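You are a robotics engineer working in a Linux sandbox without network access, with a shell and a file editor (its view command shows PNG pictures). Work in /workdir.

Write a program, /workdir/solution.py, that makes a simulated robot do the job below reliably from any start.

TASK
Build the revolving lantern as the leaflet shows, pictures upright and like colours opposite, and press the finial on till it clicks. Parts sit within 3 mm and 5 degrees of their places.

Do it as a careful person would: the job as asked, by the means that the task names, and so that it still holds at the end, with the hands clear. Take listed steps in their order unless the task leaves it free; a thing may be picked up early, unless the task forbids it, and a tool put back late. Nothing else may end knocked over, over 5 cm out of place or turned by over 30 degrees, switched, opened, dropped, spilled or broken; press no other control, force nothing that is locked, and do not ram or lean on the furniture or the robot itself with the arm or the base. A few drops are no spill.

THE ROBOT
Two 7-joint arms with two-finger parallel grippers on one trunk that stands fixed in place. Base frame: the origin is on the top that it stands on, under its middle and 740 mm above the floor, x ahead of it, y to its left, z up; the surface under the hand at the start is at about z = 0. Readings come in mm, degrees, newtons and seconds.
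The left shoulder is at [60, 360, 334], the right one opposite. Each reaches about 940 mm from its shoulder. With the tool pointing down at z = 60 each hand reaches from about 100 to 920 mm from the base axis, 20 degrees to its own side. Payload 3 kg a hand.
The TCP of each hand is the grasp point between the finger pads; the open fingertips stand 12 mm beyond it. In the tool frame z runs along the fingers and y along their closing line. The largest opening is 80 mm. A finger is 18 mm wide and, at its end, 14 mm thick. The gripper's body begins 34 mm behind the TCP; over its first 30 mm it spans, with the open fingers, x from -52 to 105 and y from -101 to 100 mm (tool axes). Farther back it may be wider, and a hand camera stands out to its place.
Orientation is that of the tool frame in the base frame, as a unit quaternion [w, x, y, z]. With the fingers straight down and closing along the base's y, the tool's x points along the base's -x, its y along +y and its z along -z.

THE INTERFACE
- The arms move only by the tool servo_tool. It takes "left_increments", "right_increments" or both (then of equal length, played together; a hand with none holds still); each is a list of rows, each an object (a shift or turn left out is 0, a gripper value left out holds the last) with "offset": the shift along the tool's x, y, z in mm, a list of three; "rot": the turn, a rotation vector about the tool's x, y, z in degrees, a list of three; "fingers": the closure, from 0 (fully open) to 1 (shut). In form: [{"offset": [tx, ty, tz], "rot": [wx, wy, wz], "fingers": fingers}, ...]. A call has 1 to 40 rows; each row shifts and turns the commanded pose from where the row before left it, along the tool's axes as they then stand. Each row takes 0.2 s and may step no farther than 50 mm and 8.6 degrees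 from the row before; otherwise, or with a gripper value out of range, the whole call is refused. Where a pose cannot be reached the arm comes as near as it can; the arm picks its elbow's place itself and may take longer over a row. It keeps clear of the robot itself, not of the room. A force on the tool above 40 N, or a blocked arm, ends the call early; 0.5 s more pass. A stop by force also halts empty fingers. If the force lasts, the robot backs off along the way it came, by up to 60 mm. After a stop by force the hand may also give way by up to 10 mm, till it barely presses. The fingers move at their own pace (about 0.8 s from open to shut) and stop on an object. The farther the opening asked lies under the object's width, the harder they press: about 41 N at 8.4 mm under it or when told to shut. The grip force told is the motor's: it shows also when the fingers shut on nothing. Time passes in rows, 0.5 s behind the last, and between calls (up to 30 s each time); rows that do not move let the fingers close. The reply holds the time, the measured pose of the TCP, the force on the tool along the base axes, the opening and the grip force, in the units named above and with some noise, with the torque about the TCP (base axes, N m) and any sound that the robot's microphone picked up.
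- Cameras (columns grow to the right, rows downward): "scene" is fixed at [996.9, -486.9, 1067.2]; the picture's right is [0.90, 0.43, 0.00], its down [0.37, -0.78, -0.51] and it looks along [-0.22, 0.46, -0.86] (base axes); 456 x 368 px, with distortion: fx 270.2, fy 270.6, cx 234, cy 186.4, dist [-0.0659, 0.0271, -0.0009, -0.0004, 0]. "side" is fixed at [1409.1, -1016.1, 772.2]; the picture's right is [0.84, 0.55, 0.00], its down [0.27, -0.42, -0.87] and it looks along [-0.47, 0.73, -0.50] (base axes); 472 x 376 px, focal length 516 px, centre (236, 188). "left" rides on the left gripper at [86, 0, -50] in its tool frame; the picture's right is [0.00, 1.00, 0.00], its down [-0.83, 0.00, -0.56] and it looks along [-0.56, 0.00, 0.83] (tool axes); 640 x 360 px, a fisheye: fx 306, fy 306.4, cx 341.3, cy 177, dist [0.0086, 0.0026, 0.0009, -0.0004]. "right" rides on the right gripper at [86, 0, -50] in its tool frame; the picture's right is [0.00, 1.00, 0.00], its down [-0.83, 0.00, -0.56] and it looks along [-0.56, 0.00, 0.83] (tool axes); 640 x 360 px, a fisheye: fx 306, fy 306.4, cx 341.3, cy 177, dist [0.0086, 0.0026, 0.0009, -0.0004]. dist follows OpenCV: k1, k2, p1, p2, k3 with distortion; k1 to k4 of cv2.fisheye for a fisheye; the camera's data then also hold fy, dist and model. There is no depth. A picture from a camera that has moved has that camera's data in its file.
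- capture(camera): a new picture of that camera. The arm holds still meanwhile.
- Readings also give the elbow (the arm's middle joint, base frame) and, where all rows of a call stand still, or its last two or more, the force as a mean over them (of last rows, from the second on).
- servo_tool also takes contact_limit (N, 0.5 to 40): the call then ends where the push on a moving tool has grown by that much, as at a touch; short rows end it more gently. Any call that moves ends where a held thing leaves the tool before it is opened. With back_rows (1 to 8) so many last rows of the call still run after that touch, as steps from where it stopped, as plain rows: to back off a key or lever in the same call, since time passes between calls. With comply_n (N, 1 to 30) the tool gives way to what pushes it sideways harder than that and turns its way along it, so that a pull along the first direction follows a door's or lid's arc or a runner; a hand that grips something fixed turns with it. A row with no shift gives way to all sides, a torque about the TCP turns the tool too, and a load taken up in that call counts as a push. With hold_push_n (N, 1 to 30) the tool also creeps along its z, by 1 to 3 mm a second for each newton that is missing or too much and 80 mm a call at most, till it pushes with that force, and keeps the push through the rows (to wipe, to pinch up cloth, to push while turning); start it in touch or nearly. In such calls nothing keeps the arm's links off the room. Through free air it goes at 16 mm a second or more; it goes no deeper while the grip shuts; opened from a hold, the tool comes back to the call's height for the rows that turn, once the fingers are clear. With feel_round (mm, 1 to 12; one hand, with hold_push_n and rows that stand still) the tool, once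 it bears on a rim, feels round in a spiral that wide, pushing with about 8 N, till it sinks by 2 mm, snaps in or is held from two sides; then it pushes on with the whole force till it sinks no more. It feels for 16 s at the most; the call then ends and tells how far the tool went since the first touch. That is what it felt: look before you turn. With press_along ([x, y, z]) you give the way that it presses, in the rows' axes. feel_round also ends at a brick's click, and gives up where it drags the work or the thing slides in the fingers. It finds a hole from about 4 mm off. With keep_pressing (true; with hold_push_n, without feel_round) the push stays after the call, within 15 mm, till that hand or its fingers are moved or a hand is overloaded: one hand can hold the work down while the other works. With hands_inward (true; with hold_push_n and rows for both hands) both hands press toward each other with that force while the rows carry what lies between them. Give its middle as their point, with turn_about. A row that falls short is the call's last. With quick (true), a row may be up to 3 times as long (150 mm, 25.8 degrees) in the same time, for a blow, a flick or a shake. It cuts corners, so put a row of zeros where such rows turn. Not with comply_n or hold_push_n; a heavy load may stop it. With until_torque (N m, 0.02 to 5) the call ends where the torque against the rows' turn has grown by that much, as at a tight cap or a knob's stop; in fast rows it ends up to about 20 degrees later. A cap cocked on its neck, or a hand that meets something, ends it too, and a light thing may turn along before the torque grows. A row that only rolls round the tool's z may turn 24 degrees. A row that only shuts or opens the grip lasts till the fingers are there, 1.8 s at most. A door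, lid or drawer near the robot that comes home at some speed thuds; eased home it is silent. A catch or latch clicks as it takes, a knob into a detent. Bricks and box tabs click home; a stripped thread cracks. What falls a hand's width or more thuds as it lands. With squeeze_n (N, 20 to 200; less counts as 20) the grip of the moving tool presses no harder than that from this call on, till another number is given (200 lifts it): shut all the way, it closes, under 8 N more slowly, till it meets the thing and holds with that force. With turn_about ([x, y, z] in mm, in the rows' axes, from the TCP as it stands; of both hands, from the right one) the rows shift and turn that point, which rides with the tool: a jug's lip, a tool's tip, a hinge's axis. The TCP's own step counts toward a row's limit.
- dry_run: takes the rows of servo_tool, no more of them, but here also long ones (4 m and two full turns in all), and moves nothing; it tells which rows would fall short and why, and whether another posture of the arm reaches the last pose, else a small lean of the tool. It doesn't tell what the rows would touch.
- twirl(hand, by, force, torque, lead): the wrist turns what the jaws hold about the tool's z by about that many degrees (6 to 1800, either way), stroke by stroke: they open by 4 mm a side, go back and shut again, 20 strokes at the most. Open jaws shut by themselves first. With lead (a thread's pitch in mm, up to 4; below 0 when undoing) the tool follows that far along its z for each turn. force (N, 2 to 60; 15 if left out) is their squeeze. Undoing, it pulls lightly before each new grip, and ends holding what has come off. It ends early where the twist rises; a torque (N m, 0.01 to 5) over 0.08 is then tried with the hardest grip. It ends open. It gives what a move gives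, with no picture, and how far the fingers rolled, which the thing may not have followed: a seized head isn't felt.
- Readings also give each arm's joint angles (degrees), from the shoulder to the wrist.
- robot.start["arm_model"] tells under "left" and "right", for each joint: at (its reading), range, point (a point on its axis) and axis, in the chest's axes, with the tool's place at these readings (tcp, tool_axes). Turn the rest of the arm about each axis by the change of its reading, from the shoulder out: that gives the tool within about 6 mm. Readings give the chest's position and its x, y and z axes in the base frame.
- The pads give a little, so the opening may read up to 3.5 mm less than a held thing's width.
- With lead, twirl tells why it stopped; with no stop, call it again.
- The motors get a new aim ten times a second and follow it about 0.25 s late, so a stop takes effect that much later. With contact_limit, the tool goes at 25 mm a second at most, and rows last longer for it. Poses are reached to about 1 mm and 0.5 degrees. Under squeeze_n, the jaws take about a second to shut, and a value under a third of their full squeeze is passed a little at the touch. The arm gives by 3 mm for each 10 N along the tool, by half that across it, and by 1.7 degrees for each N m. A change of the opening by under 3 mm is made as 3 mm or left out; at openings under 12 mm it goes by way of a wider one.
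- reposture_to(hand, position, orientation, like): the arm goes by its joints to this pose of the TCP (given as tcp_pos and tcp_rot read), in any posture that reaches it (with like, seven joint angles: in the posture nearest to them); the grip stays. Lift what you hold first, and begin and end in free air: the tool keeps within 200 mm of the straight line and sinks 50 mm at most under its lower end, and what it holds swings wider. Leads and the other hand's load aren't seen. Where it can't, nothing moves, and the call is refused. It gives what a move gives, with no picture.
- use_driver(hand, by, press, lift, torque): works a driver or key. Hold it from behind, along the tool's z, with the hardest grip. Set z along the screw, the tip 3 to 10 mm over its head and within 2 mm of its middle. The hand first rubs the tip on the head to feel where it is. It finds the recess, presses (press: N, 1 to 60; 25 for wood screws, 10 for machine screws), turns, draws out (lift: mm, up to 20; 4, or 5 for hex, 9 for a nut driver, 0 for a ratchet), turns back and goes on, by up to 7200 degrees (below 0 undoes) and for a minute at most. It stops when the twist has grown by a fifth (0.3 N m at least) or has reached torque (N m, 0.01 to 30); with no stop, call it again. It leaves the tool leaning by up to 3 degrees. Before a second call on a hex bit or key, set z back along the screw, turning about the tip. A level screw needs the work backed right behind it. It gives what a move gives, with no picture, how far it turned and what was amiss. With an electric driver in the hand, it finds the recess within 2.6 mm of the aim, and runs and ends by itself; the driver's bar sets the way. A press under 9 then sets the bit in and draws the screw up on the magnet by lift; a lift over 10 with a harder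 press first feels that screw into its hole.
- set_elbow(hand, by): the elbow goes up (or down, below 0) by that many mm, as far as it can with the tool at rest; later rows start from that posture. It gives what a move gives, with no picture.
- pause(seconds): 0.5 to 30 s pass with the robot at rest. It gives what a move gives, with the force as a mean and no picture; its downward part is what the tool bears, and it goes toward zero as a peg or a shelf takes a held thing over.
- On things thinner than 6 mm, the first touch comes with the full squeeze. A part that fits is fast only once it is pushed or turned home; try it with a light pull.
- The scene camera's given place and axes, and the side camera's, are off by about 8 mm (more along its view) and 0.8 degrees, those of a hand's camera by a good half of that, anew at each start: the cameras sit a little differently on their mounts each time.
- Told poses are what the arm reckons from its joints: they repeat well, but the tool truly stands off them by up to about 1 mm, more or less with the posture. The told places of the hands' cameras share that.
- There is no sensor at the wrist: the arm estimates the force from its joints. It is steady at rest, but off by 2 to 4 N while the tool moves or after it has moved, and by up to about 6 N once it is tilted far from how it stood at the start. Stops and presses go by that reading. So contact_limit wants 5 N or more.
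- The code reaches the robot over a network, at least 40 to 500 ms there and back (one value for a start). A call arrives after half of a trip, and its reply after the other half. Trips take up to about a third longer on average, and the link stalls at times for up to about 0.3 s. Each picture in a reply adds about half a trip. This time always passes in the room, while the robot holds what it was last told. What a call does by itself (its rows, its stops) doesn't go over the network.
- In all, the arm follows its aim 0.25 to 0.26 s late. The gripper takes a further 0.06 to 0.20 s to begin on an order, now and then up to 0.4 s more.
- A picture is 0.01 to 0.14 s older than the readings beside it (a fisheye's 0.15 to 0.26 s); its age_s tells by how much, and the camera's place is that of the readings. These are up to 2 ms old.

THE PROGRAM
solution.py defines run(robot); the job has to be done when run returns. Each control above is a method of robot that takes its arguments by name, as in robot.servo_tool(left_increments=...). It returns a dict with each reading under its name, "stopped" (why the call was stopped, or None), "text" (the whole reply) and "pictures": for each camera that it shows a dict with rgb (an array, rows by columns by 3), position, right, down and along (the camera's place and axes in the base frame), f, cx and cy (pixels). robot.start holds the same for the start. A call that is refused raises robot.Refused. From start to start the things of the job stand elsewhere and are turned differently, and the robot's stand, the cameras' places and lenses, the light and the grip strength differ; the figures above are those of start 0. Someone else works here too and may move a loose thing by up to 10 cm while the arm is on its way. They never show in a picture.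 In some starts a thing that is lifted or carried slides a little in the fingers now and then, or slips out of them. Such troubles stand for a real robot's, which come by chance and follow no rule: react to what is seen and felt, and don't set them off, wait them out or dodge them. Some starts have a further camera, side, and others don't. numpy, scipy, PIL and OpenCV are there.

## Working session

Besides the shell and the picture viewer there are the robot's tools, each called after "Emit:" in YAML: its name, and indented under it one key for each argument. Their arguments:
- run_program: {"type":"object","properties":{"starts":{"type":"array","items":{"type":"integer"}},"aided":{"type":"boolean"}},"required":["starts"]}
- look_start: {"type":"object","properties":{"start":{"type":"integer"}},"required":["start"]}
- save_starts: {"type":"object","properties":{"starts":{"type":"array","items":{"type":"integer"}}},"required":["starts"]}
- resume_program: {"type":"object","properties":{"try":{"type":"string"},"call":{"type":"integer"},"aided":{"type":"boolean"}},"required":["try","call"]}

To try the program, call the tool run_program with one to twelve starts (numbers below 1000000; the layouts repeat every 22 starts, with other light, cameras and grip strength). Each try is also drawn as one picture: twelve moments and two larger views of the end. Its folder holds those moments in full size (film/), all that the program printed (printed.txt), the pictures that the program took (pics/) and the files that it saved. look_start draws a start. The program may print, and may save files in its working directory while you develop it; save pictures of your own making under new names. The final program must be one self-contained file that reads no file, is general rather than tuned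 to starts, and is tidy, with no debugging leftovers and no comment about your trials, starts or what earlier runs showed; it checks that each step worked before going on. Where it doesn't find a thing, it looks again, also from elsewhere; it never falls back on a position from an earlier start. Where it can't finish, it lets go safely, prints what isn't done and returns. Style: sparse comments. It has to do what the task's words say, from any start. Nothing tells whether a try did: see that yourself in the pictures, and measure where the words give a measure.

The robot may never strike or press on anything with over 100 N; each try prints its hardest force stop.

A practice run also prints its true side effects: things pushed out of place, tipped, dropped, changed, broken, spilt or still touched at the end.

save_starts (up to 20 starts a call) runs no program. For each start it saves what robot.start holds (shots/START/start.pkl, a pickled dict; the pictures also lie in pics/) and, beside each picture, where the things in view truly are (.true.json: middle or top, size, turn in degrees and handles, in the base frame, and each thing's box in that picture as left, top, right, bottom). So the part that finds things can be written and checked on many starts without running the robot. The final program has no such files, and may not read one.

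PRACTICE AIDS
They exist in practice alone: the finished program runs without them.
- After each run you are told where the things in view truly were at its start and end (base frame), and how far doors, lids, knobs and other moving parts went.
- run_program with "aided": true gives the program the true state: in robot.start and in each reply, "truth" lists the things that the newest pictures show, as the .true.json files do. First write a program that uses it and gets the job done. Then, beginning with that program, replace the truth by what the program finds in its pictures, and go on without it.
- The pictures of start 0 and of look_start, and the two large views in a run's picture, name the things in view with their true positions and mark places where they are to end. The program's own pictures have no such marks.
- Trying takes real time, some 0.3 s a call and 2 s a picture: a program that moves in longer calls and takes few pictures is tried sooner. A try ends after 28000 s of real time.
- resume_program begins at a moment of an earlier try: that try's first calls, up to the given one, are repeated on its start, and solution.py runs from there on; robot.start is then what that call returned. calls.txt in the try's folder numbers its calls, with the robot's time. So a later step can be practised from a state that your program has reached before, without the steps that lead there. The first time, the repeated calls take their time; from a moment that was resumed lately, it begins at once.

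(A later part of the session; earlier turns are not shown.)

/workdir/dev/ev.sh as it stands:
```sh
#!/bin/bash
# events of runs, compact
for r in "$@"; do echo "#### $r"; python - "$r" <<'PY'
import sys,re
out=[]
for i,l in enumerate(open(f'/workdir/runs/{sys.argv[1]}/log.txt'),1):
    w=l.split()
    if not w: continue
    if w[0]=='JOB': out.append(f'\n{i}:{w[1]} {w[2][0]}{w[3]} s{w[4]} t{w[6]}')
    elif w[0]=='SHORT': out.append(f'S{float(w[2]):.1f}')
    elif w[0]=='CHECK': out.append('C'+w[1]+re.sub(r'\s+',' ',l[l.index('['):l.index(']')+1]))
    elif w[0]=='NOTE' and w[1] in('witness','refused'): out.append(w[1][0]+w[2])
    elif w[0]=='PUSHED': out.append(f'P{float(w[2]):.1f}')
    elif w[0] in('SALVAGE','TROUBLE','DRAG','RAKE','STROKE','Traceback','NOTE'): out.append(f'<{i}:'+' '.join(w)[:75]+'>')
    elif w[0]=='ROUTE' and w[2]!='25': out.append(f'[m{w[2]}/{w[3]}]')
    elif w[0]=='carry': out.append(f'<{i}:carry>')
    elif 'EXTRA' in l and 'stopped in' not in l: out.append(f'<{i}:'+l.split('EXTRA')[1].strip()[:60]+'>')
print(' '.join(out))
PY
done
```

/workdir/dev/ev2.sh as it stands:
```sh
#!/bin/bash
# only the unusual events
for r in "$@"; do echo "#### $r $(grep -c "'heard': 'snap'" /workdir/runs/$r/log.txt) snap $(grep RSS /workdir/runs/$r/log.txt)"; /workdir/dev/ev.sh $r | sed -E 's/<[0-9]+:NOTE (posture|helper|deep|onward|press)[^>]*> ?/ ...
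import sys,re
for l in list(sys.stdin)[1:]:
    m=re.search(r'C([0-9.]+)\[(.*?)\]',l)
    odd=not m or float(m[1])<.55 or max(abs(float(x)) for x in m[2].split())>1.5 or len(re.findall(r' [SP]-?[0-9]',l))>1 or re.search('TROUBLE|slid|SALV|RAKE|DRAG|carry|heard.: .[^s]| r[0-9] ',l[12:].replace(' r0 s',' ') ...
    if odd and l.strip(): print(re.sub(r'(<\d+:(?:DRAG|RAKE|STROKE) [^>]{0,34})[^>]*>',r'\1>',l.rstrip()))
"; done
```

Emit:
run_program:
  starts: [154,156,157,158,159,160,161,162]
  aided: true

```text
start 154: the program ran to its end; ended at 1245 s after 828 calls; force stops 0; side effects: none; picture: runs/083_start154/film.png
truly, at the start (base frame, mm): lantern base middle [571.0, 37.0, 11.0], turned 76.0 degrees; lantern light middle [854.0, 60.0, 9.0], turned 71.0 degrees; spindle middle [762.0, 134.0, 47.0], turned 79.0 degrees; paper drum middle [709.0, -18.0, 36.0], turned -92.0 degrees; grooved post middle [769.0, 173.0, 73.0], turned 79.0 degrees; grooved post middle [777.0, 212.0, 73.0], turned 79.0 degrees; grooved post middle [784.0, 252.0, 73.0], turned 79.0 degrees; grooved post middle [792.0, 291.0, 73.0], turned 79.0 degrees; yellow lantern panel middle [813.0, 439.0, 63.0], turned 100.0 degrees; pink lantern panel middle [779.0, 433.0, 63.0], turned 100.0 degrees; yellow lantern panel middle [742.0, 427.0, 63.0], turned 100.0 degrees; pink lantern panel middle [705.0, 421.0, 63.0], turned 100.0 degrees; top frame middle [827.0, -371.0, 16.0], turned -76.0 degrees; lantern roof middle [762.0, -202.0, 31.0], turned 88.0 degrees; finial middle [905.0, -173.0, 9.0], turned 166.0 degrees; lantern leaflet middle [547.0, -315.0, 133.0], turned 90.0 degrees
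truly, at the end (base frame, mm): lantern base middle [595.0, 76.0, 11.0], turned 70.0 degrees; lantern light middle [594.0, 76.0, 27.0], turned -129.0 degrees; paper drum middle [595.0, 76.0, 87.0], turned -96.0 degrees; grooved post middle [526.0, 45.0, 73.0], turned -24.0 degrees; grooved post middle [626.0, 8.0, 73.0], turned 70.0 degrees; grooved post middle [663.0, 107.0, 73.0], turned -21.0 degrees; grooved post middle [564.0, 144.0, 73.0], turned -110.0 degrees; yellow lantern panel middle [645.0, 58.0, 73.0], turned 69.0 degrees; pink lantern panel middle [614.0, 125.0, 73.0], turned 160.0 degrees; yellow lantern panel middle [546.0, 94.0, 73.0], turned -110.0 degrees; pink lantern panel middle [577.0, 26.0, 73.0], turned 160.0 degrees; top frame middle [595.0, 76.0, 134.0], turned -21.0 degrees; lantern roof middle [596.0, 75.0, 163.0], turned -21.0 degrees; finial middle [596.0, 75.0, 201.0], turned -140.0 degrees; xylophone leaflet middle [559.0, 380.0, 133.0], turned -90.0 degrees; lantern leaflet middle [547.0, -315.0, 133.0], turned 90.0 degrees
The lantern is built.

start 156: the program ran to its end; ended at 950 s after 653 calls; force stops 0; side effects: none; picture: runs/083_start156/film.png
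truly, at the start (base frame, mm): lantern base middle [687.0, -78.0, 11.0], turned 96.0 degrees; lantern light middle [847.0, -47.0, 9.0], turned -130.0 degrees; spindle middle [728.0, 48.0, 47.0], turned 98.0 degrees; paper drum middle [868.0, 45.0, 36.0], turned -163.0 degrees; grooved post middle [723.0, 88.0, 73.0], turned 98.0 degrees; grooved post middle [717.0, 127.0, 73.0], turned 98.0 degrees; grooved post middle [712.0, 167.0, 73.0], turned 98.0 degrees; grooved post middle [707.0, 207.0, 73.0], turned 98.0 degrees; yellow lantern panel middle [859.0, 366.0, 63.0], turned 120.0 degrees; pink lantern panel middle [830.0, 349.0, 63.0], turned 120.0 degrees; yellow lantern panel middle [797.0, 330.0, 63.0], turned 120.0 degrees; pink lantern panel middle [765.0, 311.0, 63.0], turned 120.0 degrees; top frame middle [815.0, -462.0, 14.0], turned 92.0 degrees; lantern roof middle [794.0, -278.0, 31.0], turned 14.0 degrees; finial middle [812.0, -167.0, 9.0], turned 159.0 degrees; beater middle [405.0, -294.0, 63.0], turned -90.0 degrees
truly, at the end (base frame, mm): lantern base middle [686.0, -79.0, 11.0], turned 95.0 degrees; lantern light middle [686.0, -79.0, 27.0], turned 9.0 degrees; spindle middle [686.0, -79.0, 65.0], turned 65.0 degrees; paper drum middle [686.0, -79.0, 87.0], turned -130.0 degrees; grooved post middle [743.0, -128.0, 73.0], turned 95.0 degrees; grooved post middle [629.0, -30.0, 73.0], turned 94.0 degrees; grooved post middle [735.0, -22.0, 73.0], turned 96.0 degrees; grooved post middle [638.0, -136.0, 73.0], turned 95.0 degrees; yellow lantern panel middle [739.0, -75.0, 73.0], turned 94.0 degrees; pink lantern panel middle [691.0, -132.0, 73.0], turned -175.0 degrees; yellow lantern panel middle [633.0, -84.0, 73.0], turned 95.0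 degrees; pink lantern panel middle [683.0, -27.0, 73.0], turned -175.0 degrees; top frame middle [687.0, -78.0, 134.0], turned -175.0 degrees; lantern roof middle [687.0, -79.0, 163.0], turned 5.0 degrees; finial middle [687.0, -79.0, 201.0], turned -101.0 degrees; lantern leaflet middle [545.0, -458.0, 133.0], turned 91.0 degrees
The lantern is built.

start 157: the program ran to its end; ended at 942 s after 623 calls; force stops 0; side effects: none; picture: runs/083_start157/film.png
truly, at the start (base frame, mm): lantern base middle [647.0, -55.0, 11.0], turned -116.0 degrees; lantern light middle [641.0, 100.0, 9.0], turned -115.0 degrees; spindle middle [733.0, 87.0, 47.0], turned 94.0 degrees; paper drum middle [860.0, 329.0, 36.0], turned 173.0 degrees; grooved post middle [730.0, 127.0, 73.0], turned 94.0 degrees; grooved post middle [727.0, 167.0, 73.0], turned 94.0 degrees; grooved post middle [725.0, 207.0, 73.0], turned 94.0 degrees; grooved post middle [722.0, 247.0, 73.0], turned 94.0 degrees; yellow lantern panel middle [886.0, 430.0, 63.0], turned 89.0 degrees; pink lantern panel middle [852.0, 431.0, 63.0], turned 89.0 degrees; yellow lantern panel middle [814.0, 431.0, 63.0], turned 89.0 degrees; pink lantern panel middle [776.0, 432.0, 63.0], turned 89.0 degrees; top frame middle [752.0, -344.0, 18.0], turned -176.0 degrees; lantern roof middle [842.0, -157.0, 31.0], turned -12.0 degrees; finial middle [834.0, 57.0, 9.0], turned -19.0 degrees; beater middle [405.0, -194.0, 63.0], turned -90.0 degrees
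truly, at the end (base frame, mm): lantern base middle [647.0, -56.0, 11.0], turned -117.0 degrees; lantern light middle [647.0, -56.0, 27.0], turned -38.0 degrees; spindle middle [647.0, -56.0, 65.0], turned 109.0 degrees; paper drum middle [647.0, -56.0, 87.0], turned 117.0 degrees; grooved post middle [719.0, -32.0, 73.0], turned 67.0 degrees; grooved post middle [576.0, -79.0, 73.0], turned 63.0 degrees; grooved post middle [671.0, -127.0, 73.0], turned 63.0 degrees; grooved post middle [624.0, 16.0, 73.0], turned 63.0 degrees; yellow lantern panel middle [623.0, -103.0, 73.0], turned 153.0 degrees; pink lantern panel middle [600.0, -32.0, 73.0], turned 63.0 degrees; yellow lantern panel middle [671.0, -9.0, 73.0], turned -27.0 degrees; pink lantern panel middle [694.0, -79.0, 73.0], turned 63.0 degrees; top frame middle [647.0, -56.0, 134.0], turned -117.0 degrees; lantern roof middle [647.0, -56.0, 163.0], turned -27.0 degrees; finial middle [647.0, -56.0, 201.0], turned 138.0 degrees; xylophone leaflet middle [559.0, 380.0, 133.0], turned -90.0 degrees
The lantern is built.

start 158: the program ran to its end; ended at 998 s after 614 calls; force stops 1, the hardest at 40 N; side effects: none; picture: runs/083_start158/film.png
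truly, at the start (base frame, mm): lantern base middle [573.0, -8.0, 11.0], turned -100.0 degrees; lantern light middle [824.0, -20.0, 9.0], turned -155.0 degrees; spindle middle [731.0, 84.0, 47.0], turned 83.0 degrees; paper drum middle [854.0, 73.0, 36.0], turned 127.0 degrees; grooved post middle [736.0, 124.0, 73.0], turned 83.0 degrees; grooved post middle [741.0, 164.0, 73.0], turned 83.0 degrees; grooved post middle [745.0, 203.0, 73.0], turned 83.0 degrees; grooved post middle [750.0, 243.0, 73.0], turned 83.0 degrees; yellow lantern panel middle [823.0, 345.0, 63.0], turned 97.0 degrees; pink lantern panel middle [790.0, 341.0, 63.0], turned 97.0 degrees; yellow lantern panel middle [752.0, 336.0, 63.0], turned 97.0 degrees; pink lantern panel middle [714.0, 331.0, 63.0], turned 97.0 degrees; top frame middle [828.0, -411.0, 17.0], turned -92.0 degrees; lantern roof middle [788.0, -222.0, 31.0], turned 60.0 degrees; finial middle [716.0, -29.0, 9.0], turned -152.0 degrees; gift box leaflet middle [551.0, 770.0, 133.0], turned 90.0 degrees
truly, at the end (base frame, mm): lantern base middle [574.0, -7.0, 11.0], turned -99.0 degrees; lantern light middle [574.0, -7.0, 27.0], turned -89.0 degrees; spindle middle [574.0, -7.0, 65.0], turned 96.0 degrees; paper drum middle [574.0, -6.0, 87.0], turned 12.0 degrees; grooved post middle [530.0, 54.0, 73.0], turned -9.0 degrees; grooved post middle [513.0, -51.0, 73.0], turned -9.0 degrees; grooved post middle [617.0, -68.0, 73.0], turned -10.0 degrees; grooved post middle [635.0, 36.0, 73.0], turned 80.0 degrees; yellow lantern panel middle [582.0, 45.0, 73.0], turned -10.0 degrees; pink lantern panel middle [626.0, -16.0, 73.0], turned -100.0 degrees; yellow lantern panel middle [565.0, -60.0, 73.0], turned 171.0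 degrees; pink lantern panel middle [521.0, 2.0, 73.0], turned -99.0 degrees; top frame middle [574.0, -7.0, 134.0], turned -9.0 degrees; lantern roof middle [575.0, -7.0, 163.0], turned 81.0 degrees; finial middle [575.0, -7.0, 201.0], turned -40.0 degrees; lantern leaflet middle [549.0, -423.0, 133.0], turned 90.0 degrees
The lantern is built.

start 159: the program ran to its end; ended at 1257 s after 707 calls; force stops 0; side effects: none; picture: runs/083_start159/film.png
truly, at the start (base frame, mm): lantern base middle [715.0, -62.0, 11.0], turned 99.0 degrees; lantern light middle [836.0, 76.0, 9.0], turned -2.0 degrees; spindle middle [734.0, 82.0, 47.0], turned 84.0 degrees; paper drum middle [853.0, 189.0, 36.0], turned 49.0 degrees; grooved post middle [738.0, 122.0, 73.0], turned 84.0 degrees; grooved post middle [742.0, 162.0, 73.0], turned 84.0 degrees; grooved post middle [746.0, 202.0, 73.0], turned 84.0 degrees; grooved post middle [750.0, 242.0, 73.0], turned 84.0 degrees; yellow lantern panel middle [846.0, 363.0, 63.0], turned 80.0 degrees; pink lantern panel middle [813.0, 369.0, 63.0], turned 80.0 degrees; yellow lantern panel middle [776.0, 376.0, 63.0], turned 80.0 degrees; pink lantern panel middle [738.0, 382.0, 63.0], turned 80.0 degrees; top frame middle [800.0, -457.0, 18.0], turned 33.0 degrees; lantern roof middle [821.0, -245.0, 31.0], turned 123.0 degrees; finial middle [854.0, -28.0, 9.0], turned -72.0 degrees; lantern leaflet middle [545.0, -424.0, 133.0], turned 89.0 degrees
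truly, at the end (base frame, mm): lantern base middle [717.0, -62.0, 11.0], turned 99.0 degrees; lantern light middle [718.0, -62.0, 27.0], turned -44.0 degrees; spindle middle [718.0, -62.0, 65.0], turned 99.0 degrees; paper drum middle [718.0, -62.0, 87.0], turned -39.0 degrees; grooved post middle [779.0, -106.0, 73.0], turned 99.0 degrees; grooved post middle [674.0, -123.0, 73.0], turned 97.0 degrees; grooved post middle [761.0, -1.0, 73.0], turned -173.0 degrees; grooved post middle [657.0, -18.0, 73.0], turned 101.0 degrees; yellow lantern panel middle [727.0, -115.0, 73.0], turned 9.0 degrees; pink lantern panel middle [666.0, -70.0, 73.0], turned 99.0 degrees; yellow lantern panel middle [710.0, -9.0, 73.0], turned 9.0 degrees; pink lantern panel middle [770.0, -54.0, 73.0], turned 99.0 degrees; top frame middle [718.0, -62.0, 134.0], turned 99.0 degrees; lantern roof middle [719.0, -62.0, 163.0], turned 100.0 degrees; finial middle [719.0, -62.0, 201.0], turned -6.0 degrees; lantern leaflet middle [546.0, -426.0, 133.0], turned 89.0 degrees
The lantern is built.

start 160: the program ran to its end; ended at 977 s after 663 calls; force stops 0; side effects: none; picture: runs/083_start160/film.png
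truly, at the start (base frame, mm): lantern base middle [654.0, 48.0, 11.0], turned 61.0 degrees; lantern light middle [859.0, -21.0, 9.0], turned -86.0 degrees; spindle middle [731.0, 197.0, 47.0], turned 90.0 degrees; paper drum middle [835.0, 261.0, 36.0], turned -163.0 degrees; grooved post middle [731.0, 237.0, 73.0], turned 90.0 degrees; grooved post middle [730.0, 277.0, 73.0], turned 90.0 degrees; grooved post middle [730.0, 317.0, 73.0], turned 90.0 degrees; grooved post middle [730.0, 357.0, 73.0], turned 90.0 degrees; yellow lantern panel middle [849.0, 464.0, 63.0], turned 99.0 degrees; pink lantern panel middle [816.0, 458.0, 63.0], turned 99.0 degrees; yellow lantern panel middle [779.0, 452.0, 63.0], turned 99.0 degrees; pink lantern panel middle [741.0, 446.0, 63.0], turned 99.0 degrees; top frame middle [771.0, -359.0, 14.0], turned 98.0 degrees; lantern roof middle [778.0, -159.0, 31.0], turned 89.0 degrees; finial middle [862.0, 88.0, 9.0], turned -146.0 degrees; xylophone leaflet middle [559.0, 430.0, 133.0], turned -90.0 degrees
truly, at the end (base frame, mm): lantern base middle [653.0, 48.0, 11.0], turned 61.0 degrees; lantern light middle [654.0, 48.0, 27.0], turned 155.0 degrees; spindle middle [654.0, 48.0, 65.0], turned 45.0 degrees; paper drum middle [655.0, 48.0, 87.0], turned -134.0 degrees; grooved post middle [726.0, 69.0, 73.0], turned 62.0 degrees; grooved post middle [581.0, 28.0, 73.0], turned -119.0 degrees; grooved post middle [633.0, 120.0, 73.0], turned 151.0 degrees; grooved post middle [674.0, -24.0, 73.0], turned 60.0 degrees; yellow lantern panel middle [700.0, 22.0, 73.0], turned 61.0 degrees; pink lantern panel middle [628.0, 2.0, 73.0], turned -29.0 degrees; yellow lantern panel middle [607.0, 74.0, 73.0], turned 61.0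 degrees; pink lantern panel middle [680.0, 94.0, 73.0], turned 151.0 degrees; top frame middle [654.0, 48.0, 134.0], turned 151.0 degrees; lantern roof middle [654.0, 49.0, 163.0], turned 61.0 degrees; finial middle [654.0, 49.0, 201.0], turned 46.0 degrees; xylophone leaflet middle [559.0, 430.0, 133.0], turned -90.0 degrees
The lantern is built.

start 161: the program ran to its end; ended at 1157 s after 768 calls; force stops 0; side effects: none; picture: runs/083_start161/film.png
truly, at the start (base frame, mm): lantern base middle [584.0, -95.0, 11.0], turned 8.0 degrees; lantern light middle [890.0, 124.0, 9.0], turned -115.0 degrees; spindle middle [701.0, 46.0, 47.0], turned 89.0 degrees; paper drum middle [911.0, -147.0, 36.0], turned -145.0 degrees; grooved post middle [702.0, 86.0, 73.0], turned 89.0 degrees; grooved post middle [703.0, 126.0, 73.0], turned 89.0 degrees; grooved post middle [703.0, 166.0, 73.0], turned 89.0 degrees; grooved post middle [704.0, 206.0, 73.0], turned 89.0 degrees; yellow lantern panel middle [872.0, 308.0, 63.0], turned 86.0 degrees; pink lantern panel middle [839.0, 310.0, 63.0], turned 86.0 degrees; yellow lantern panel middle [801.0, 312.0, 63.0], turned 86.0 degrees; pink lantern panel middle [763.0, 315.0, 63.0], turned 86.0 degrees; top frame middle [751.0, -462.0, 18.0], turned 64.0 degrees; lantern roof middle [751.0, -154.0, 31.0], turned 98.0 degrees; finial middle [776.0, 1.0, 9.0], turned -17.0 degrees; xylophone leaflet middle [559.0, 280.0, 133.0], turned -90.0 degrees
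truly, at the end (base frame, mm): lantern base middle [586.0, -95.0, 11.0], turned 8.0 degrees; lantern light middle [586.0, -96.0, 27.0], turned -131.0 degrees; spindle middle [586.0, -96.0, 65.0], turned 12.0 degrees; paper drum middle [586.0, -96.0, 87.0], turned 71.0 degrees; grooved post middle [527.0, -49.0, 73.0], turned 98.0 degrees; grooved post middle [632.0, -35.0, 73.0], turned 7.0 degrees; grooved post middle [541.0, -155.0, 73.0], turned -172.0 degrees; grooved post middle [645.0, -141.0, 73.0], turned 98.0 degrees; yellow lantern panel middle [639.0, -88.0, 73.0], turned -82.0 degrees; pink lantern panel middle [593.0, -148.0, 73.0], turned 8.0 degrees; yellow lantern panel middle [534.0, -102.0, 73.0], turned 98.0 degrees; pink lantern panel middle [580.0, -42.0, 73.0], turned -172.0 degrees; top frame middle [586.0, -95.0, 134.0], turned 8.0 degrees; lantern roof middle [586.0, -94.0, 163.0], turned 8.0 degrees; finial middle [586.0, -94.0, 201.0], turned -157.0 degrees; lantern leaflet middle [547.0, -452.0, 133.0], turned 90.0 degrees
The lantern is built.

start 162: the program ran to its end; ended at 449 s after 265 calls; force stops 0; side effects: none; picture: runs/083_start162/film.png
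truly, at the start (base frame, mm): lantern base middle [622.0, 99.0, 11.0], turned -119.0 degrees; lantern light middle [808.0, 253.0, 9.0], turned 117.0 degrees; spindle middle [706.0, 237.0, 47.0], turned 86.0 degrees; paper drum middle [837.0, 93.0, 36.0], turned -167.0 degrees; grooved post middle [709.0, 277.0, 73.0], turned 86.0 degrees; grooved post middle [712.0, 317.0, 73.0], turned 86.0 degrees; grooved post middle [715.0, 357.0, 73.0], turned 86.0 degrees; grooved post middle [718.0, 397.0, 73.0], turned 86.0 degrees; yellow lantern panel middle [897.0, 400.0, 63.0], turned 92.0 degrees; pink lantern panel middle [863.0, 398.0, 63.0], turned 92.0 degrees; yellow lantern panel middle [825.0, 397.0, 63.0], turned 92.0 degrees; pink lantern panel middle [787.0, 395.0, 63.0], turned 92.0 degrees; top frame middle [779.0, -351.0, 14.0], turned 159.0 degrees; lantern roof middle [796.0, -88.0, 31.0], turned 95.0 degrees; finial middle [749.0, 46.0, 9.0], turned 131.0 degrees; beater middle [405.0, -94.0, 63.0], turned -90.0 degrees
truly, at the end (base frame, mm): lantern base middle [622.0, 99.0, 11.0], turned -119.0 degrees; lantern light middle [623.0, 99.0, 27.0], turned 73.0 degrees; spindle middle [623.0, 99.0, 65.0], turned -164.0 degrees; paper drum middle [889.0, 13.0, 36.0], turned -165.0 degrees; grooved post middle [710.0, 277.0, 73.0], turned 86.0 degrees; grooved post middle [713.0, 317.0, 73.0], turned 86.0 degrees; grooved post middle [715.0, 357.0, 73.0], turned 86.0 degrees; grooved post middle [718.0, 397.0, 73.0], turned 86.0 degrees; yellow lantern panel middle [897.0, 400.0, 63.0], turned 92.0 degrees; pink lantern panel middle [863.0, 398.0, 63.0], turned 92.0 degrees; yellow lantern panel middle [825.0, 397.0, 63.0], turned 92.0 degrees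; pink lantern panel middle [787.0, 395.0, 63.0], turned 92.0 degrees; top frame middle [779.0, -351.0, 14.0], turned 159.0 degrees; lantern roof middle [796.0, -88.0, 31.0], turned 95.0 degrees; finial middle [819.0, 183.0, 9.0], turned 98.0 degrees; xylophone leaflet middle [559.0, 480.0, 133.0], turned -90.0 degrees
Not finished, since the drum is out of reach. Not built in: drum, post, panel, frame, roof, finial.
```

```bash
cd /workdir; bash dev/ev2.sh 083_start{154,156,157,158,159,160,161,162} | cut -c1-420
```

```text
#### 083_start154 1 snap RSS 795 cpu 248
311:spindle l0 s0.84 t-15 w0.44 S0.7 C0.77[0.29 4.19 3.58] <448:TROUBLE the spindle does not sit right> <451:SALVAGE spindle 0.857 ('left', 26, 0, array([ 0., 0., 72., 132., -101., 23.> w0.45 S-0.4 C0.65[-0.11 -0.27 -0.04]
587:spindle l0 s0.85 t-15 w0.44 S15.0 S0.8 C0.76[-0.98 -0.9 0.39]
1181:post#1 l2 s0.95 t-5 w0.55 S-0.1 C0.85[-0.4 -0.15 0.09] <1291:DRAG panel stand panel#1 left [24. 4. -> <1354:DRAG base post#2 right [26. 31. 0.] 0.2>
1675:panel#1 l3 s0.66 t5 w0.35 <1786:NOTE slid [ 0.1 0. -7.4]> S-8.1 C0.66[-0.14 0.05 -0.44]
2034:roof r0 s0.91 t0 w0.24 S0.9 C0.56[-0.5 -0.17 0.39] <2141:carry> <2238:TROUBLE the finial has been shifted> <2242:carry>
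#### 083_start156 1 snap RSS 838 cpu 206
<76:carry>
518:drum l0 s0.51 t30 w0.87 S0.6 C0.71[-0.18 0.14 0.73] <617:DRAG post stand post#0 right [ 38. -13.>
1334:panel#2 l1 s0.86 t0 w0.43 S108.1 S-0.7 C0.64[-0.37 -0.17 -0.3 ]
1608:frame r0 s0.94 t0 w0.44 <1654:NOTE slid [-0. -0.2 -5.7]> S-1.2 C0.8[ 0.49 -0.27 -0.45]
1716:roof r0 s0.98 t0 w0.44 S0.9 C0.66[ 0.44 -0.61 0.24] <1820:carry> <1821:carry>
2023:finial r0 s0.83 t65 w0.39 S1.4 <2197:{'heard': 'snap'}> C0.49[-0.32 -0.15 0.01]
#### 083_start157 1 snap RSS 680 cpu 217
312:drum l0 s0.59 t-10 w0.93 S0.9 C0.74[0.35 0.48 0.71] <406:DRAG post stand post#0 left [36. 2. 0.]>
746:post#1 l1 s0.96 t0 w0.34 S0.3 C0.94[-0.27 0.07 0.06] <854:DRAG panel stand panel#2 left [-40. 0. >
1037:panel#3 l2 s0.7 t20 w0.79 <1144:NOTE slid [ 0.3 0.7 -6.4]> S-6.6 C0.8[-0.01 0.06 -0.28]
1416:frame r0 s0.95 t0 w0.34 <1458:NOTE slid [-0.2 -0.1 -4.1]> S-0.4 C0.79[-0.57 0.58 -0.55]
1520:roof r0 s0.84 t-10 w0.37 S-0.5 C0.68[-0.75 -0.28 0.15] <1622:carry> <1821:carry> <1822:carry>
#### 083_start158 1 snap RSS 973 cpu 203
737:post#3 l3 s0.91 t-5 w0.59 S-0.1 C0.81[-0.03 -0.2 -0.07] <849:DRAG panel stand panel#1 left [24. 3. ->
1516:roof r0 s0.96 t0 w0.26 S0.9 C0.7[-0.43 -0.55 0.27] <1620:carry> <1621:carry>
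#### 083_start159 1 snap RSS 1045 cpu 224
<76:RAKE finial 0.09834548839217717 ('right> <97:STROKE 0.1521655229139618 0.1313035039014> w0.4 S-0.4 C0.72[-0.04 0.12 -0.11] <213:carry> <214:carry>
1820:roof r0 s0.96 t0 w0.26 S1.7 C0.59[ 0.81 -0.46 0.25] <1930:carry>
#### 083_start160 1 snap RSS 444 cpu 195
<78:carry>
270:light l0 s0.2 t-40 w0.5 S0.2 C0.78[0.22 0.56 0.15] <369:carry>
1025:post#1 l0 s0.56 t-5 <1047:TROUBLE the post slipped out of the fingers>
#### 083_start161 1 snap RSS 470 cpu 234
<78:carry> <79:carry> <275:RAKE light 0.04396978028335639 ('left',> <299:STROKE 0.20145160931222555 0.121991998230> w0.16 S0.1 C0.83[-0.1 -0.4 0.11]
645:drum r0 s0.56 t40 w1.11 S0.3 S0.5 C0.46[-5.96 -0.63 0.31] <763:TROUBLE the drum does not sit right>
767:drum l0 s0.92 t0 w0.71 S1.2 C0.76[0.3 0.77 0.76] <866:DRAG post stand post#0 right [36. -0. 0> <901:TROUBLE the post stand is not where it was> <921:DRAG post stand post#0 left [35. 8. 0.]>
1266:post#0 l1 s0.97 t0 w0.35 S-1.0 C0.73[ 0.29 -0.29 -0.08] <1375:DRAG panel stand panel#2 left [-32. 2. >
1561:panel#0 l3 s0.79 t0 w0.55 S-0.5 C0.53[ 0.02 0.32 -0.19]
1938:frame r0 s0.9 t0 w0.31 <1985:NOTE slid [-0.1 0.5 -7.6]> S-1.2 C0.77[ 0.27 0.12 -0.58]
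#### 083_start162 0 snap RSS 302 cpu 89
<75:carry> <76:carry>
505:drum l0 s0.89 t20 <516:TROUBLE the drum is not where it was> <535:RAKE drum 0.05381323985930353 ('left', > <556:STROKE 0.23823788074897376 0.094674471263> w0.16 S-0.2 C0.85[-0.08 0.47 0.16]
666:drum l0 s0.29 t40 <679:TROUBLE the drum needs another grip> <683:RAKE drum 0 None None> <684:TROUBLE the drum is out of reach> <688:RAKE drum 0 None None> <689:TROUBLE the drum is out of reach> <693:RAKE drum 0 None None> <694:TROUBLE the drum is out of reach> <698:RAKE drum 0 None None> <699:TROUBLE the drum is out of reach> <703:RAKE drum 0 None None> <704:TROUBLE the drum is out of reach> <708:RAKE drum 0 None
```

```bash
cd /workdir && for s in 154 157 159; do echo "### $s"; grep -nE "^(TWIST|JOB|DRAG|==)" runs/083_start$s/log.txt | awk -F: '{l=$2; if (l!=p) print; p=l}' | sed -n '/JOB post/,$p' | cut -c1-150 | head -75; done
```

```text
### 154
847:JOB post#3 left 0 0.85 tilt 0
920:TWIST [571.0, 37.0] 77.0 [((1, 1), 0, 0)]
955:== post3 call 377 t 547.9
957:JOB post#0 left 1 0.9 tilt 10
967:TWIST [571.0, 37.0] 77.0 [((1, 1), 0, 0)]
1030:TWIST [571.0, 38.0] 77.0 [((-1, 1), 0, 0), ((1, 1), -1, 0)]
1052:TWIST [571.0, 38.0] 77.0 [((-1, 1), 0, 0), ((1, 1), 0, 0)]
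1065:== post2 call 412 t 596.6
1067:JOB post#2 left 3 0.95 tilt 0
1078:TWIST [571.0, 38.0] 77.0 [((-1, 1), 0, 0), ((1, 1), 0, 0)]
1144:TWIST [571.0, 37.0] 76.0 [((-1, 1), 0, 0), ((1, -1), 0, 0), ((1, 1), 0, 0)]
1179:== post1 call 451 t 646.6
1181:JOB post#1 left 2 0.95 tilt -5
1191:TWIST [571.0, 37.0] 76.0 [((-1, 1), 0, 0), ((1, -1), 0, 0), ((1, 1), 0, 0)]
1253:TWIST [570.0, 37.0] 76.0 [((-1, -1), 0, 0), ((-1, 1), 0, 0), ((1, -1), 0, 0), ((1, 1), 0, 0)]
1288:== post0 call 485 t 690.8
1291:DRAG panel stand panel#1 left [24.  4. -0.] 0.037 0.0 0.95
1301:TWIST [570.0, 37.0] 76.0 [((-1, -1), 0, 0), ((-1, 1), 0, 0), ((1, -1), 0, 0), ((1, 1), 0, 0)]
1354:DRAG base post#2 right [26. 31.  0.] 0.272 0.046 0.96
1365:TWIST [570.0, 37.0] 76.0 [((-1, -1), 0, 0), ((-1, 1), 0, 0), ((1, -1), 0, 0), ((1, 1), 0, 0)]
1380:TWIST [592.0, 76.0] 69.0 [((-1, -1), 1, 0), ((-1, 1), 1, 0), ((1, -1), -4, 0), ((1, 1), 0, 0)]
1407:TWIST [592.0, 76.0] 69.0 [((-1, -1), 1, 0), ((-1, 1), 1, 0), ((1, -1), -1, 0), ((1, 1), 0, 0)]
1416:JOB panel#3 left 1 0.52 tilt -5
1429:TWIST [592.0, 76.0] 69.0 [((-1, -1), 1, 0), ((-1, 1), 1, 0), ((1, -1), -1, 0), ((1, 1), 0, 0)]
1511:TWIST [593.0, 76.0] 69.0 [((-1, -1), 0, 3), ((-1, 1), 1, 0), ((1, -1), 0, 0), ((1, 1), 1, 0)]
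1533:TWIST [593.0, 76.0] 69.0 [((-1, -1), 0, 0), ((-1, 1), 1, 0), ((1, -1), 0, 0), ((1, 1), 1, 0)]
1546:== panel3 call 572 t 830.1
1548:JOB panel#2 left 0 0.78 tilt 0
1557:TWIST [593.0, 76.0] 69.0 [((-1, -1), 0, 0), ((-1, 1), 1, 0), ((1, -1), 0, 0), ((1, 1), 1, 0)]
1638:TWIST [593.0, 75.0] 70.0 [((-1, -1), 0, 0), ((-1, 1), -4, 0), ((1, -1), -1, 0), ((1, 1), 1, 0)]
1673:== panel2 call 610 t 884.9
1675:JOB panel#1 left 3 0.66 tilt 5
1684:TWIST [593.0, 75.0] 70.0 [((-1, -1), 0, 0), ((-1, 1), -4, 0), ((1, -1), -1, 0), ((1, 1), 1, 0)]
1768:TWIST [594.0, 75.0] 69.0 [((-1, -1), 0, 0), ((-1, 1), -4, 0), ((1, -1), 1, 0), ((1, 1), 2, 0)]
1791:TWIST [594.0, 75.0] 69.0 [((-1, -1), 0, 0), ((-1, 1), -4, 0), ((1, -1), 1, 0), ((1, 1), 1, 0)]
1804:== panel1 call 651 t 946.3
1806:JOB panel#0 left 2 0.83 tilt 10
1815:TWIST [594.0, 75.0] 69.0 [((-1, -1), 0, 0), ((-1, 1), -4, 0), ((1, -1), 1, 0), ((1, 1), 1, 0)]
1892:TWIST [594.0, 76.0] 70.0 [((-1, -1), 0, 0), ((-1, 1), -4, 0), ((1, -1), 0, 0), ((1, 1), 1, 0)]
1927:== panel0 call 685 t 1002.0
1930:JOB frame right 0 0.94 tilt 0
1939:TWIST [594.0, 76.0] 70.0 [((-1, -1), 0, 0), ((-1, 1), -4, 0), ((1, -1), 0, 0), ((1, 1), 1, 0)]
1996:TWIST [594.0, 76.0] 70.0 [((-1, -1), 0, 0), ((-1, 1), -4, 0), ((1, -1), -1, 0), ((1, 1), 1, 0)]
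2018:TWIST [594.0, 76.0] 70.0 [((-1, -1), 0, 0), ((-1, 1), -4, 0), ((1, -1), 0, 0), ((1, 1), 1, 0)]
2031:== frame0 call 718 t 1048.5
2034:JOB roof right 0 0.91 tilt 0
2043:TWIST [594.0, 76.0] 70.0 [((-1, -1), 0, 0), ((-1, 1), -4, 0), ((1, -1), 0, 0), ((1, 1), 1, 0)]
2104:TWIST [594.0, 76.0] 70.0 [((-1, -1), 0, 0), ((-1, 1), -4, 0), ((1, -1), -1, 0), ((1, 1), 0, 1)]
2126:TWIST [594.0, 76.0] 70.0 [((-1, -1), 0, 0), ((-1, 1), -4, 0), ((1, -1), -1, 0), ((1, 1), 0, 0)]
2139:== roof0 call 754 t 1099.0
2151:TWIST [594.0, 76.0] 70.0 [((-1, -1), 0, 0), ((-1, 1), -4, 0), ((1, -1), -1, 0), ((1, 1), 0, 0)]
2440:JOB finial right 0 0.7 tilt 65
2445:TWIST [594.0, 76.0] 70.0 [((-1, -1), 0, 0), ((-1, 1), -4, 0), ((1, -1), -1, 0), ((1, 1), 0, 0)]
2588:TWIST [595.0, 76.0] 70.0 [((-1, -1), 0, 0), ((-1, 1), -4, 0), ((1, -1), -1, 0), ((1, 1), 0, 0)]
2632:== finial0 call 823 t 1237.0
### 157
435:JOB post#2 left 2 0.96 tilt 5
496:TWIST [647.0, -55.0] -116.0 [((1, 1), 0, 0)]
531:== post3 call 215 t 326.5
533:JOB post#3 left 0 0.94 tilt 5
541:TWIST [647.0, -55.0] -116.0 [((1, 1), 0, 0)]
603:TWIST [648.0, -55.0] -116.0 [((-1, -1), 1, 0), ((1, 1), 0, 0)]
638:== post2 call 247 t 364.7
640:JOB post#0 left 3 0.96 tilt 0
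648:TWIST [648.0, -55.0] -116.0 [((-1, -1), 1, 0), ((1, 1), 0, 0)]
709:TWIST [648.0, -55.0] -116.0 [((-1, -1), 0, 0), ((-1, 1), 0, 0), ((1, 1), -1, 0)]
744:== post1 call 278 t 400.8
746:JOB post#1 left 1 0.96 tilt 0
754:TWIST [648.0, -55.0] -116.0 [((-1, -1), 0, 0), ((-1, 1), 0, 0), ((1, 1), -1, 0)]
816:TWIST [648.0, -55.0] -116.0 [((-1, -1), 0, 0), ((-1, 1), 0, 0), ((1, -1), 0, 0), ((1, 1), -1, 0)]
851:== post0 call 310 t 441.7
854:DRAG panel stand panel#2 left [-40.   0.  -0.] 0.314 0.001 0.97
862:TWIST [648.0, -55.0] -116.0 [((-1, -1), 0, 0), ((-1, 1), 0, 0), ((1, -1), 0, 0), ((1, 1), -1, 0)]
915:JOB panel#0 left 1 0.61 tilt 0
920:TWIST [648.0, -55.0] -116.0 [((-1, -1), 0, 0), ((-1, 1), 0, 0), ((1, -1), 0, 0), ((1, 1), -1, 0)]
1000:TWIST [648.0, -55.0] -116.0 [((-1, -1), 0, 0), ((-1, 1), 0, 0), ((1, -1), 0, 1), ((1, 1), -1, 0)]
1022:TWIST [648.0, -55.0] -116.0 [((-1, -1), 0, 0), ((-1, 1), 0, 0), ((1, -1), 0, 0), ((1, 1), -1, 0)]
1035:== panel3 call 359 t 526.8
1037:JOB panel#3 left 2 0.7 tilt 20
1048:TWIST [648.0, -55.0] -116.0 [((-1, -1), 0, 0), ((-1, 1), 0, 0), ((1, -1), 0, 0), ((1, 1), -1, 0)]
1126:TWIST [648.0, -55.0] -116.0 [((-1, -1), 0, 0), ((-1, 1), -1, 0), ((1, -1), 0, 0), ((1, 1), 0, 0)]
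1162:== panel2 call 396 t 590.4
1164:JOB panel#2 left 3 0.92 tilt 0
1173:TWIST [648.0, -55.0] -116.0 [((-1, -1), 0, 0), ((-1, 1), -1, 0), ((1, -1), 0, 0), ((1, 1), 0, 0)]
1253:TWIST [647.0, -56.0] -117.0 [((-1, -1), 0, 0), ((-1, 1), 5, 0), ((1, -1), 0, 0), ((1, 1), 0, 0)]
1288:== panel1 call 433 t 647.8
1290:JOB panel#1 left 0 0.89 tilt 5
1301:TWIST [647.0, -56.0] -117.0 [((-1, -1), 0, 0), ((-1, 1), 5, 0), ((1, -1), 0, 0), ((1, 1), 0, 0)]
1413:== panel0 call 469 t 701.9
1416:JOB frame right 0 0.95 tilt 0
1424:TWIST [647.0, -56.0] -117.0 [((-1, -1), 0, 0), ((-1, 1), 5, 0), ((1, -1), 0, 0), ((1, 1), 0, 0)]
1504:TWIST [647.0, -56.0] -117.0 [((-1, -1), 0, 0), ((-1, 1), 4, 0), ((1, -1), 0, 0), ((1, 1), 0, 0)]
1517:== frame0 call 501 t 743.8
1520:JOB roof right 0 0.84 tilt -10
1528:TWIST [647.0, -56.0] -117.0 [((-1, -1), 0, 0), ((-1, 1), 4, 0), ((1, -1), 0, 0), ((1, 1), 0, 0)]
1620:== roof0 call 532 t 781.8
1631:TWIST [647.0, -56.0] -117.0 [((-1, -1), 0, 0), ((-1, 1), 4, 0), ((1, -1), 0, 0), ((1, 1), 0, 0)]
2025:JOB finial right 0 0.7 tilt 65
2030:TWIST [647.0, -56.0] -117.0 [((-1, -1), 0, 0), ((-1, 1), 4, 0), ((1, -1), 0, 0), ((1, 1), 0, 0)]
2214:== finial0 call 615 t 928.3
### 159
756:JOB post#0 right 3 0.81 tilt 30
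822:TWIST [716.0, -62.0] 99.0 [((-1, -1), 0, 0)]
857:== post3 call 297 t 548.3
859:JOB post#3 left 1 0.95 tilt 5
869:TWIST [716.0, -62.0] 99.0 [((-1, -1), 0, 0)]
937:TWIST [717.0, -62.0] 99.0 [((-1, -1), 0, 0), ((1, 1), 1, 0)]
972:== post2 call 337 t 614.7
974:JOB post#1 left 2 0.89 tilt 5
989:TWIST [717.0, -62.0] 99.0 [((-1, -1), 0, 0), ((1, 1), 1, 0)]
1056:TWIST [716.0, -63.0] 99.0 [((-1, -1), 0, 0), ((-1, 1), 0, 0), ((1, 1), 1, 0)]
1091:== post1 call 381 t 687.6
1093:JOB post#2 left 0 0.89 tilt 10
1108:TWIST [716.0, -63.0] 99.0 [((-1, -1), 0, 0), ((-1, 1), 0, 0), ((1, 1), 1, 0)]
1173:TWIST [717.0, -62.0] 99.0 [((-1, -1), 0, 0), ((-1, 1), 0, 0), ((1, -1), 0, 0), ((1, 1), 1, 0)]
1208:== post0 call 423 t 755.2
1211:JOB panel#0 left 2 0.72 tilt 20
1224:TWIST [717.0, -62.0] 99.0 [((-1, -1), 0, 0), ((-1, 1), 0, 0), ((1, -1), 0, 0), ((1, 1), 1, 0)]
1303:TWIST [717.0, -62.0] 99.0 [((-1, -1), 0, 0), ((-1, 1), -2, 0), ((1, -1), 1, 0), ((1, 1), 1, 0)]
1338:== panel3 call 463 t 823.6
1340:JOB panel#3 left 3 0.68 tilt 25
1352:TWIST [717.0, -62.0] 99.0 [((-1, -1), 0, 0), ((-1, 1), -2, 0), ((1, -1), 1, 0), ((1, 1), 1, 0)]
1429:TWIST [717.0, -62.0] 99.0 [((-1, -1), 0, 0), ((-1, 1), -2, 0), ((1, -1), 4, 0), ((1, 1), 1, 0)]
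1464:== panel2 call 500 t 890.0
1466:JOB panel#2 left 0 0.93 tilt 0
1474:TWIST [717.0, -62.0] 99.0 [((-1, -1), 0, 0), ((-1, 1), -2, 0), ((1, -1), 4, 0), ((1, 1), 1, 0)]
1553:TWIST [717.0, -62.0] 99.0 [((-1, -1), 0, 0), ((-1, 1), -2, 0), ((1, -1), -2, 0), ((1, 1), 1, 0)]
1588:== panel1 call 534 t 945.5
1590:JOB panel#1 left 1 0.91 tilt 0
1598:TWIST [717.0, -62.0] 99.0 [((-1, -1), 0, 0), ((-1, 1), -2, 0), ((1, -1), -2, 0), ((1, 1), 1, 0)]
1677:TWIST [717.0, -62.0] 99.0 [((-1, -1), 0, 0), ((-1, 1), -2, 0), ((1, -1), -2, 0), ((1, 1), 2, 0)]
1712:== panel0 call 569 t 1005.2
1715:JOB frame right 0 0.88 tilt 0
1724:TWIST [717.0, -62.0] 99.0 [((-1, -1), 0, 0), ((-1, 1), -2, 0), ((1, -1), -2, 0), ((1, 1), 2, 0)]
1817:== frame0 call 603 t 1060.5
1820:JOB roof right 0 0.96 tilt 0
1829:TWIST [717.0, -62.0] 99.0 [((-1, -1), 0, 0), ((-1, 1), -2, 0), ((1, -1), -2, 0), ((1, 1), 2, 0)]
1928:== roof0 call 640 t 1119.3
1941:TWIST [717.0, -62.0] 99.0 [((-1, -1), 0, 0), ((-1, 1), -2, 0), ((1, -1), -2, 0), ((1, 1), 2, 0)]
2130:JOB finial right 0 0.83 tilt 65
2135:TWIST [717.0, -62.0] 99.0 [((-1, -1), 0, 0), ((-1, 1), -2, 0), ((1, -1), -2, 0), ((1, 1), 2, 0)]
2321:== finial0 call 700 t 1244.5
```

```bash
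cd /workdir && sed -n '500,692p' runs/083_start162/log.txt | cut -c1-170 | grep -vE "^  \[[0-9]+ [0-9.]+\] (pause|repos)|^ROUTE|^  view" | grep -vE "^  fit .* (lantern|post|post stand) " | head -90
```

```text
  fit 288 spindle v[31, 32] share 0.35 d[ 0.56 -0.34 -0.22  0.12 -0.44  0.  ] at [623.29  99.69  36.03] yaw 76.1 lean 0.5
   CHECK 0.75 [-0.06 -0.37  0.43] 0.07631032764640969
== spindle0 call 160 t 278.8
FINIAL 0.97 0.91
PLANS [('drum', 'l', 0, 0.89)]
JOB drum left 0 0.89 tilt 20
  [163 281.9] servo l  p[622.9  99.8 121.2] F[ 0.4 -0.4 -0.5] M[-0.07  0.07 -0.11] g34.1  
  fit 289 drum v[33] share 0.01 d[ 4.13 -2.35  0.    0.    0.   -0.  ] at [841.4   91.06  -0.  ] yaw -0.0 lean 0.0
TROUBLE the drum is not where it was
  [170 292.8] servo l  p[837.4  93.3 131.6] F[-0.3 -0.8  0.3] M[-0.03 -0.12  0.01] g46.0  
  [171 294.8] servo l  p[836.6  93.6 181. ] F[ 0.2 -0.8 -0.9] M[-0.05  0.05 -0.06] g46.0  
  fit 290 drum v[35, 36] share 0.04 d[ 3.69  0.51 -0.   -0.    0.   -0.  ] at [625.83  97.13  50.25] yaw -44.0 lean 0.0
  fit 291 drum v[34, 35, 36] share 0.67 d[ 2.2  -1.14  0.    0.    0.    0.  ] at [905.47  44.27   0.  ] yaw 0.0 lean 0.0
PLANS [('drum', 'r', 0, 0.0)]
RAKE drum 0.05381323985930353 ('left', 'post#0') 0
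  [183 312.3] servo l  p[720.2 160.2 380.3] F[-0.2  0.   0.7] M[ 0.02 -0.09 -0.02] g30.0  
  [191 324.4] servo l  p[709.2 277.1 147.6] F[-0.8  1.   3.8] M[-0.25  0.1  -0.14] g30.0  
  [192 326.3] servo l {'contact_limit': 8} p[709.3 276.7 119.3] F[-2.   0.   4.7] M[-0.24  0.03 -0.18] g30.0  
  [193 327.5] servo l  p[709.3 276.6 119.2] F[-2.1  0.   4.6] M[-0.21  0.02 -0.18] g16.0  
  [194 329.2] servo l  p[709.  276.8 144.5] F[-0.5 -0.6  1.8] M[ 0.06  0.13 -0.27] g16.0  
  [195 330.5] servo l  p[709.  276.2 179.9] F[-1.4  0.6  2.1] M[-0.09  0.13 -0.27] g16.0  
STROKE 0.23823788074897376 0.09467447126320375 [928.71  84.52   2.5 ] [-20.   -34.64   0.  ]
  [201 343.5] servo l {'contact_limit': 6} p[929.3  84.4 115.9] F[-1.4 -0.2 -0.4] M[-0.11 -0.14  0.14] g16.0  
  [202 347.0] servo l {'contact_limit': 8} p[908.7  49.2 115.6] F[-1.7  0.8 -2.2] M[-0.23 -0.18  0.01] g16.0  
  [203 347.9] servo l  p[910.4  51.2 116. ] F[-1.4 -0.1 -1.8] M[-0.19 -0.25 -0.03] g16.0  
  [204 349.7] servo l  p[910.2  52.4 175.1] F[-1.9 -0.3 -2.2] M[-0.15 -0.22  0.06] g16.0  
  fit 298 drum v[39, 40] share 0.01 d[ 0.14  0.   -0.   -0.    0.    0.  ] at [622.93  99.24  50.25] yaw -44.0 lean 0.0
  fit 299 drum v[38, 39, 40] share 0.79 d[ 1.09 -1.49 -0.    0.   -0.   -0.  ] at [889.06  14.47  -0.  ] yaw -0.0 lean 0.0
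NOTE witness 0.16 [ 102.15 -381.22  143.65]
  [228 391.3] servo l  p[709.  276.9 139. ] F[-1.1  1.3  4.2] M[-0.26  0.08 -0.05] g16.0  
  [232 396.1] servo l  p[710.2 278.3 133.6] F[-1.6  0.5  3.7] M[-0.11 -0.02 -0.17] g16.0  
  [233 398.0] servo l {'contact_limit': 7} p[709.7 276.7 119.9] F[-3.   0.6  9.1] M[-0.1   0.13 -0.15] g16.0  
   SHORT post#0 -0.16704090973833274 [-0.49  0.09]
  [237 402.6] servo l  p[709.8 276.7 119.9] F[-1.6  0.8  3.3] M[-0.11  0.01 -0.16] g30.0  
  [238 404.1] servo l  p[708.8 276.6 162.8] F[-1.3  0.1  1.7] M[ 0.02  0.08 -0.22] g30.0  
   CHECK 0.85 [-0.08  0.47  0.16] 0.13003782879806783
PLANS [('drum', 'l', 0, 0.29)]
JOB drum left 0 0.29 tilt 40
  [242 408.0] servo l  p[708.9 276.7 162.6] F[-1.4  0.   1.9] M[ 0.02  0.06 -0.21] g34.1  
  fit 350 drum v[49] share 0.57 d[ 0.95 -1.03  0.   -0.    0.   -0.  ] at [890.01  13.44  -0.  ] yaw -0.0 lean 0.0
TROUBLE the drum needs another grip
  [251 421.9] servo l  p[888.9  14.7 131.8] F[-1.4  0.9 -0.6] M[-0.12 -0.15 -0.01] g46.0  
  [252 424.0] servo l  p[888.8  14.2 181.8] F[-1.9  1.  -1.5] M[-0.07 -0.13 -0.17] g46.0  
PLANS [('drum', 'r', 0, 0.0)]
RAKE drum 0 None None
TROUBLE the drum is out of reach
  [253 426.2] servo l  p[888.9  14.1 181.7] F[-2.   0.9 -1.5] M[-0.1  -0.14 -0.14] g58.0  
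  [254 428.3] servo l  p[888.9  14.5 232.5] F[-2.3  0.1 -1.5] M[-0.11 -0.24 -0.05] g58.0  
PLANS [('drum', 'r', 0, 0.0)]
RAKE drum 0 None None
TROUBLE the drum is out of reach
  [255 430.9] servo l  p[888.9  14.5 232.4] F[-2.3  0.1 -1.5] M[-0.12 -0.24 -0.09] g69.9  
  [256 432.4] servo l  p[888.8  14.5 260.3] F[-1.9  1.5 -1.5] M[-0.21 -0.22 -0.14] g69.9  
PLANS [('drum', 'r', 0, 0.0)]
```

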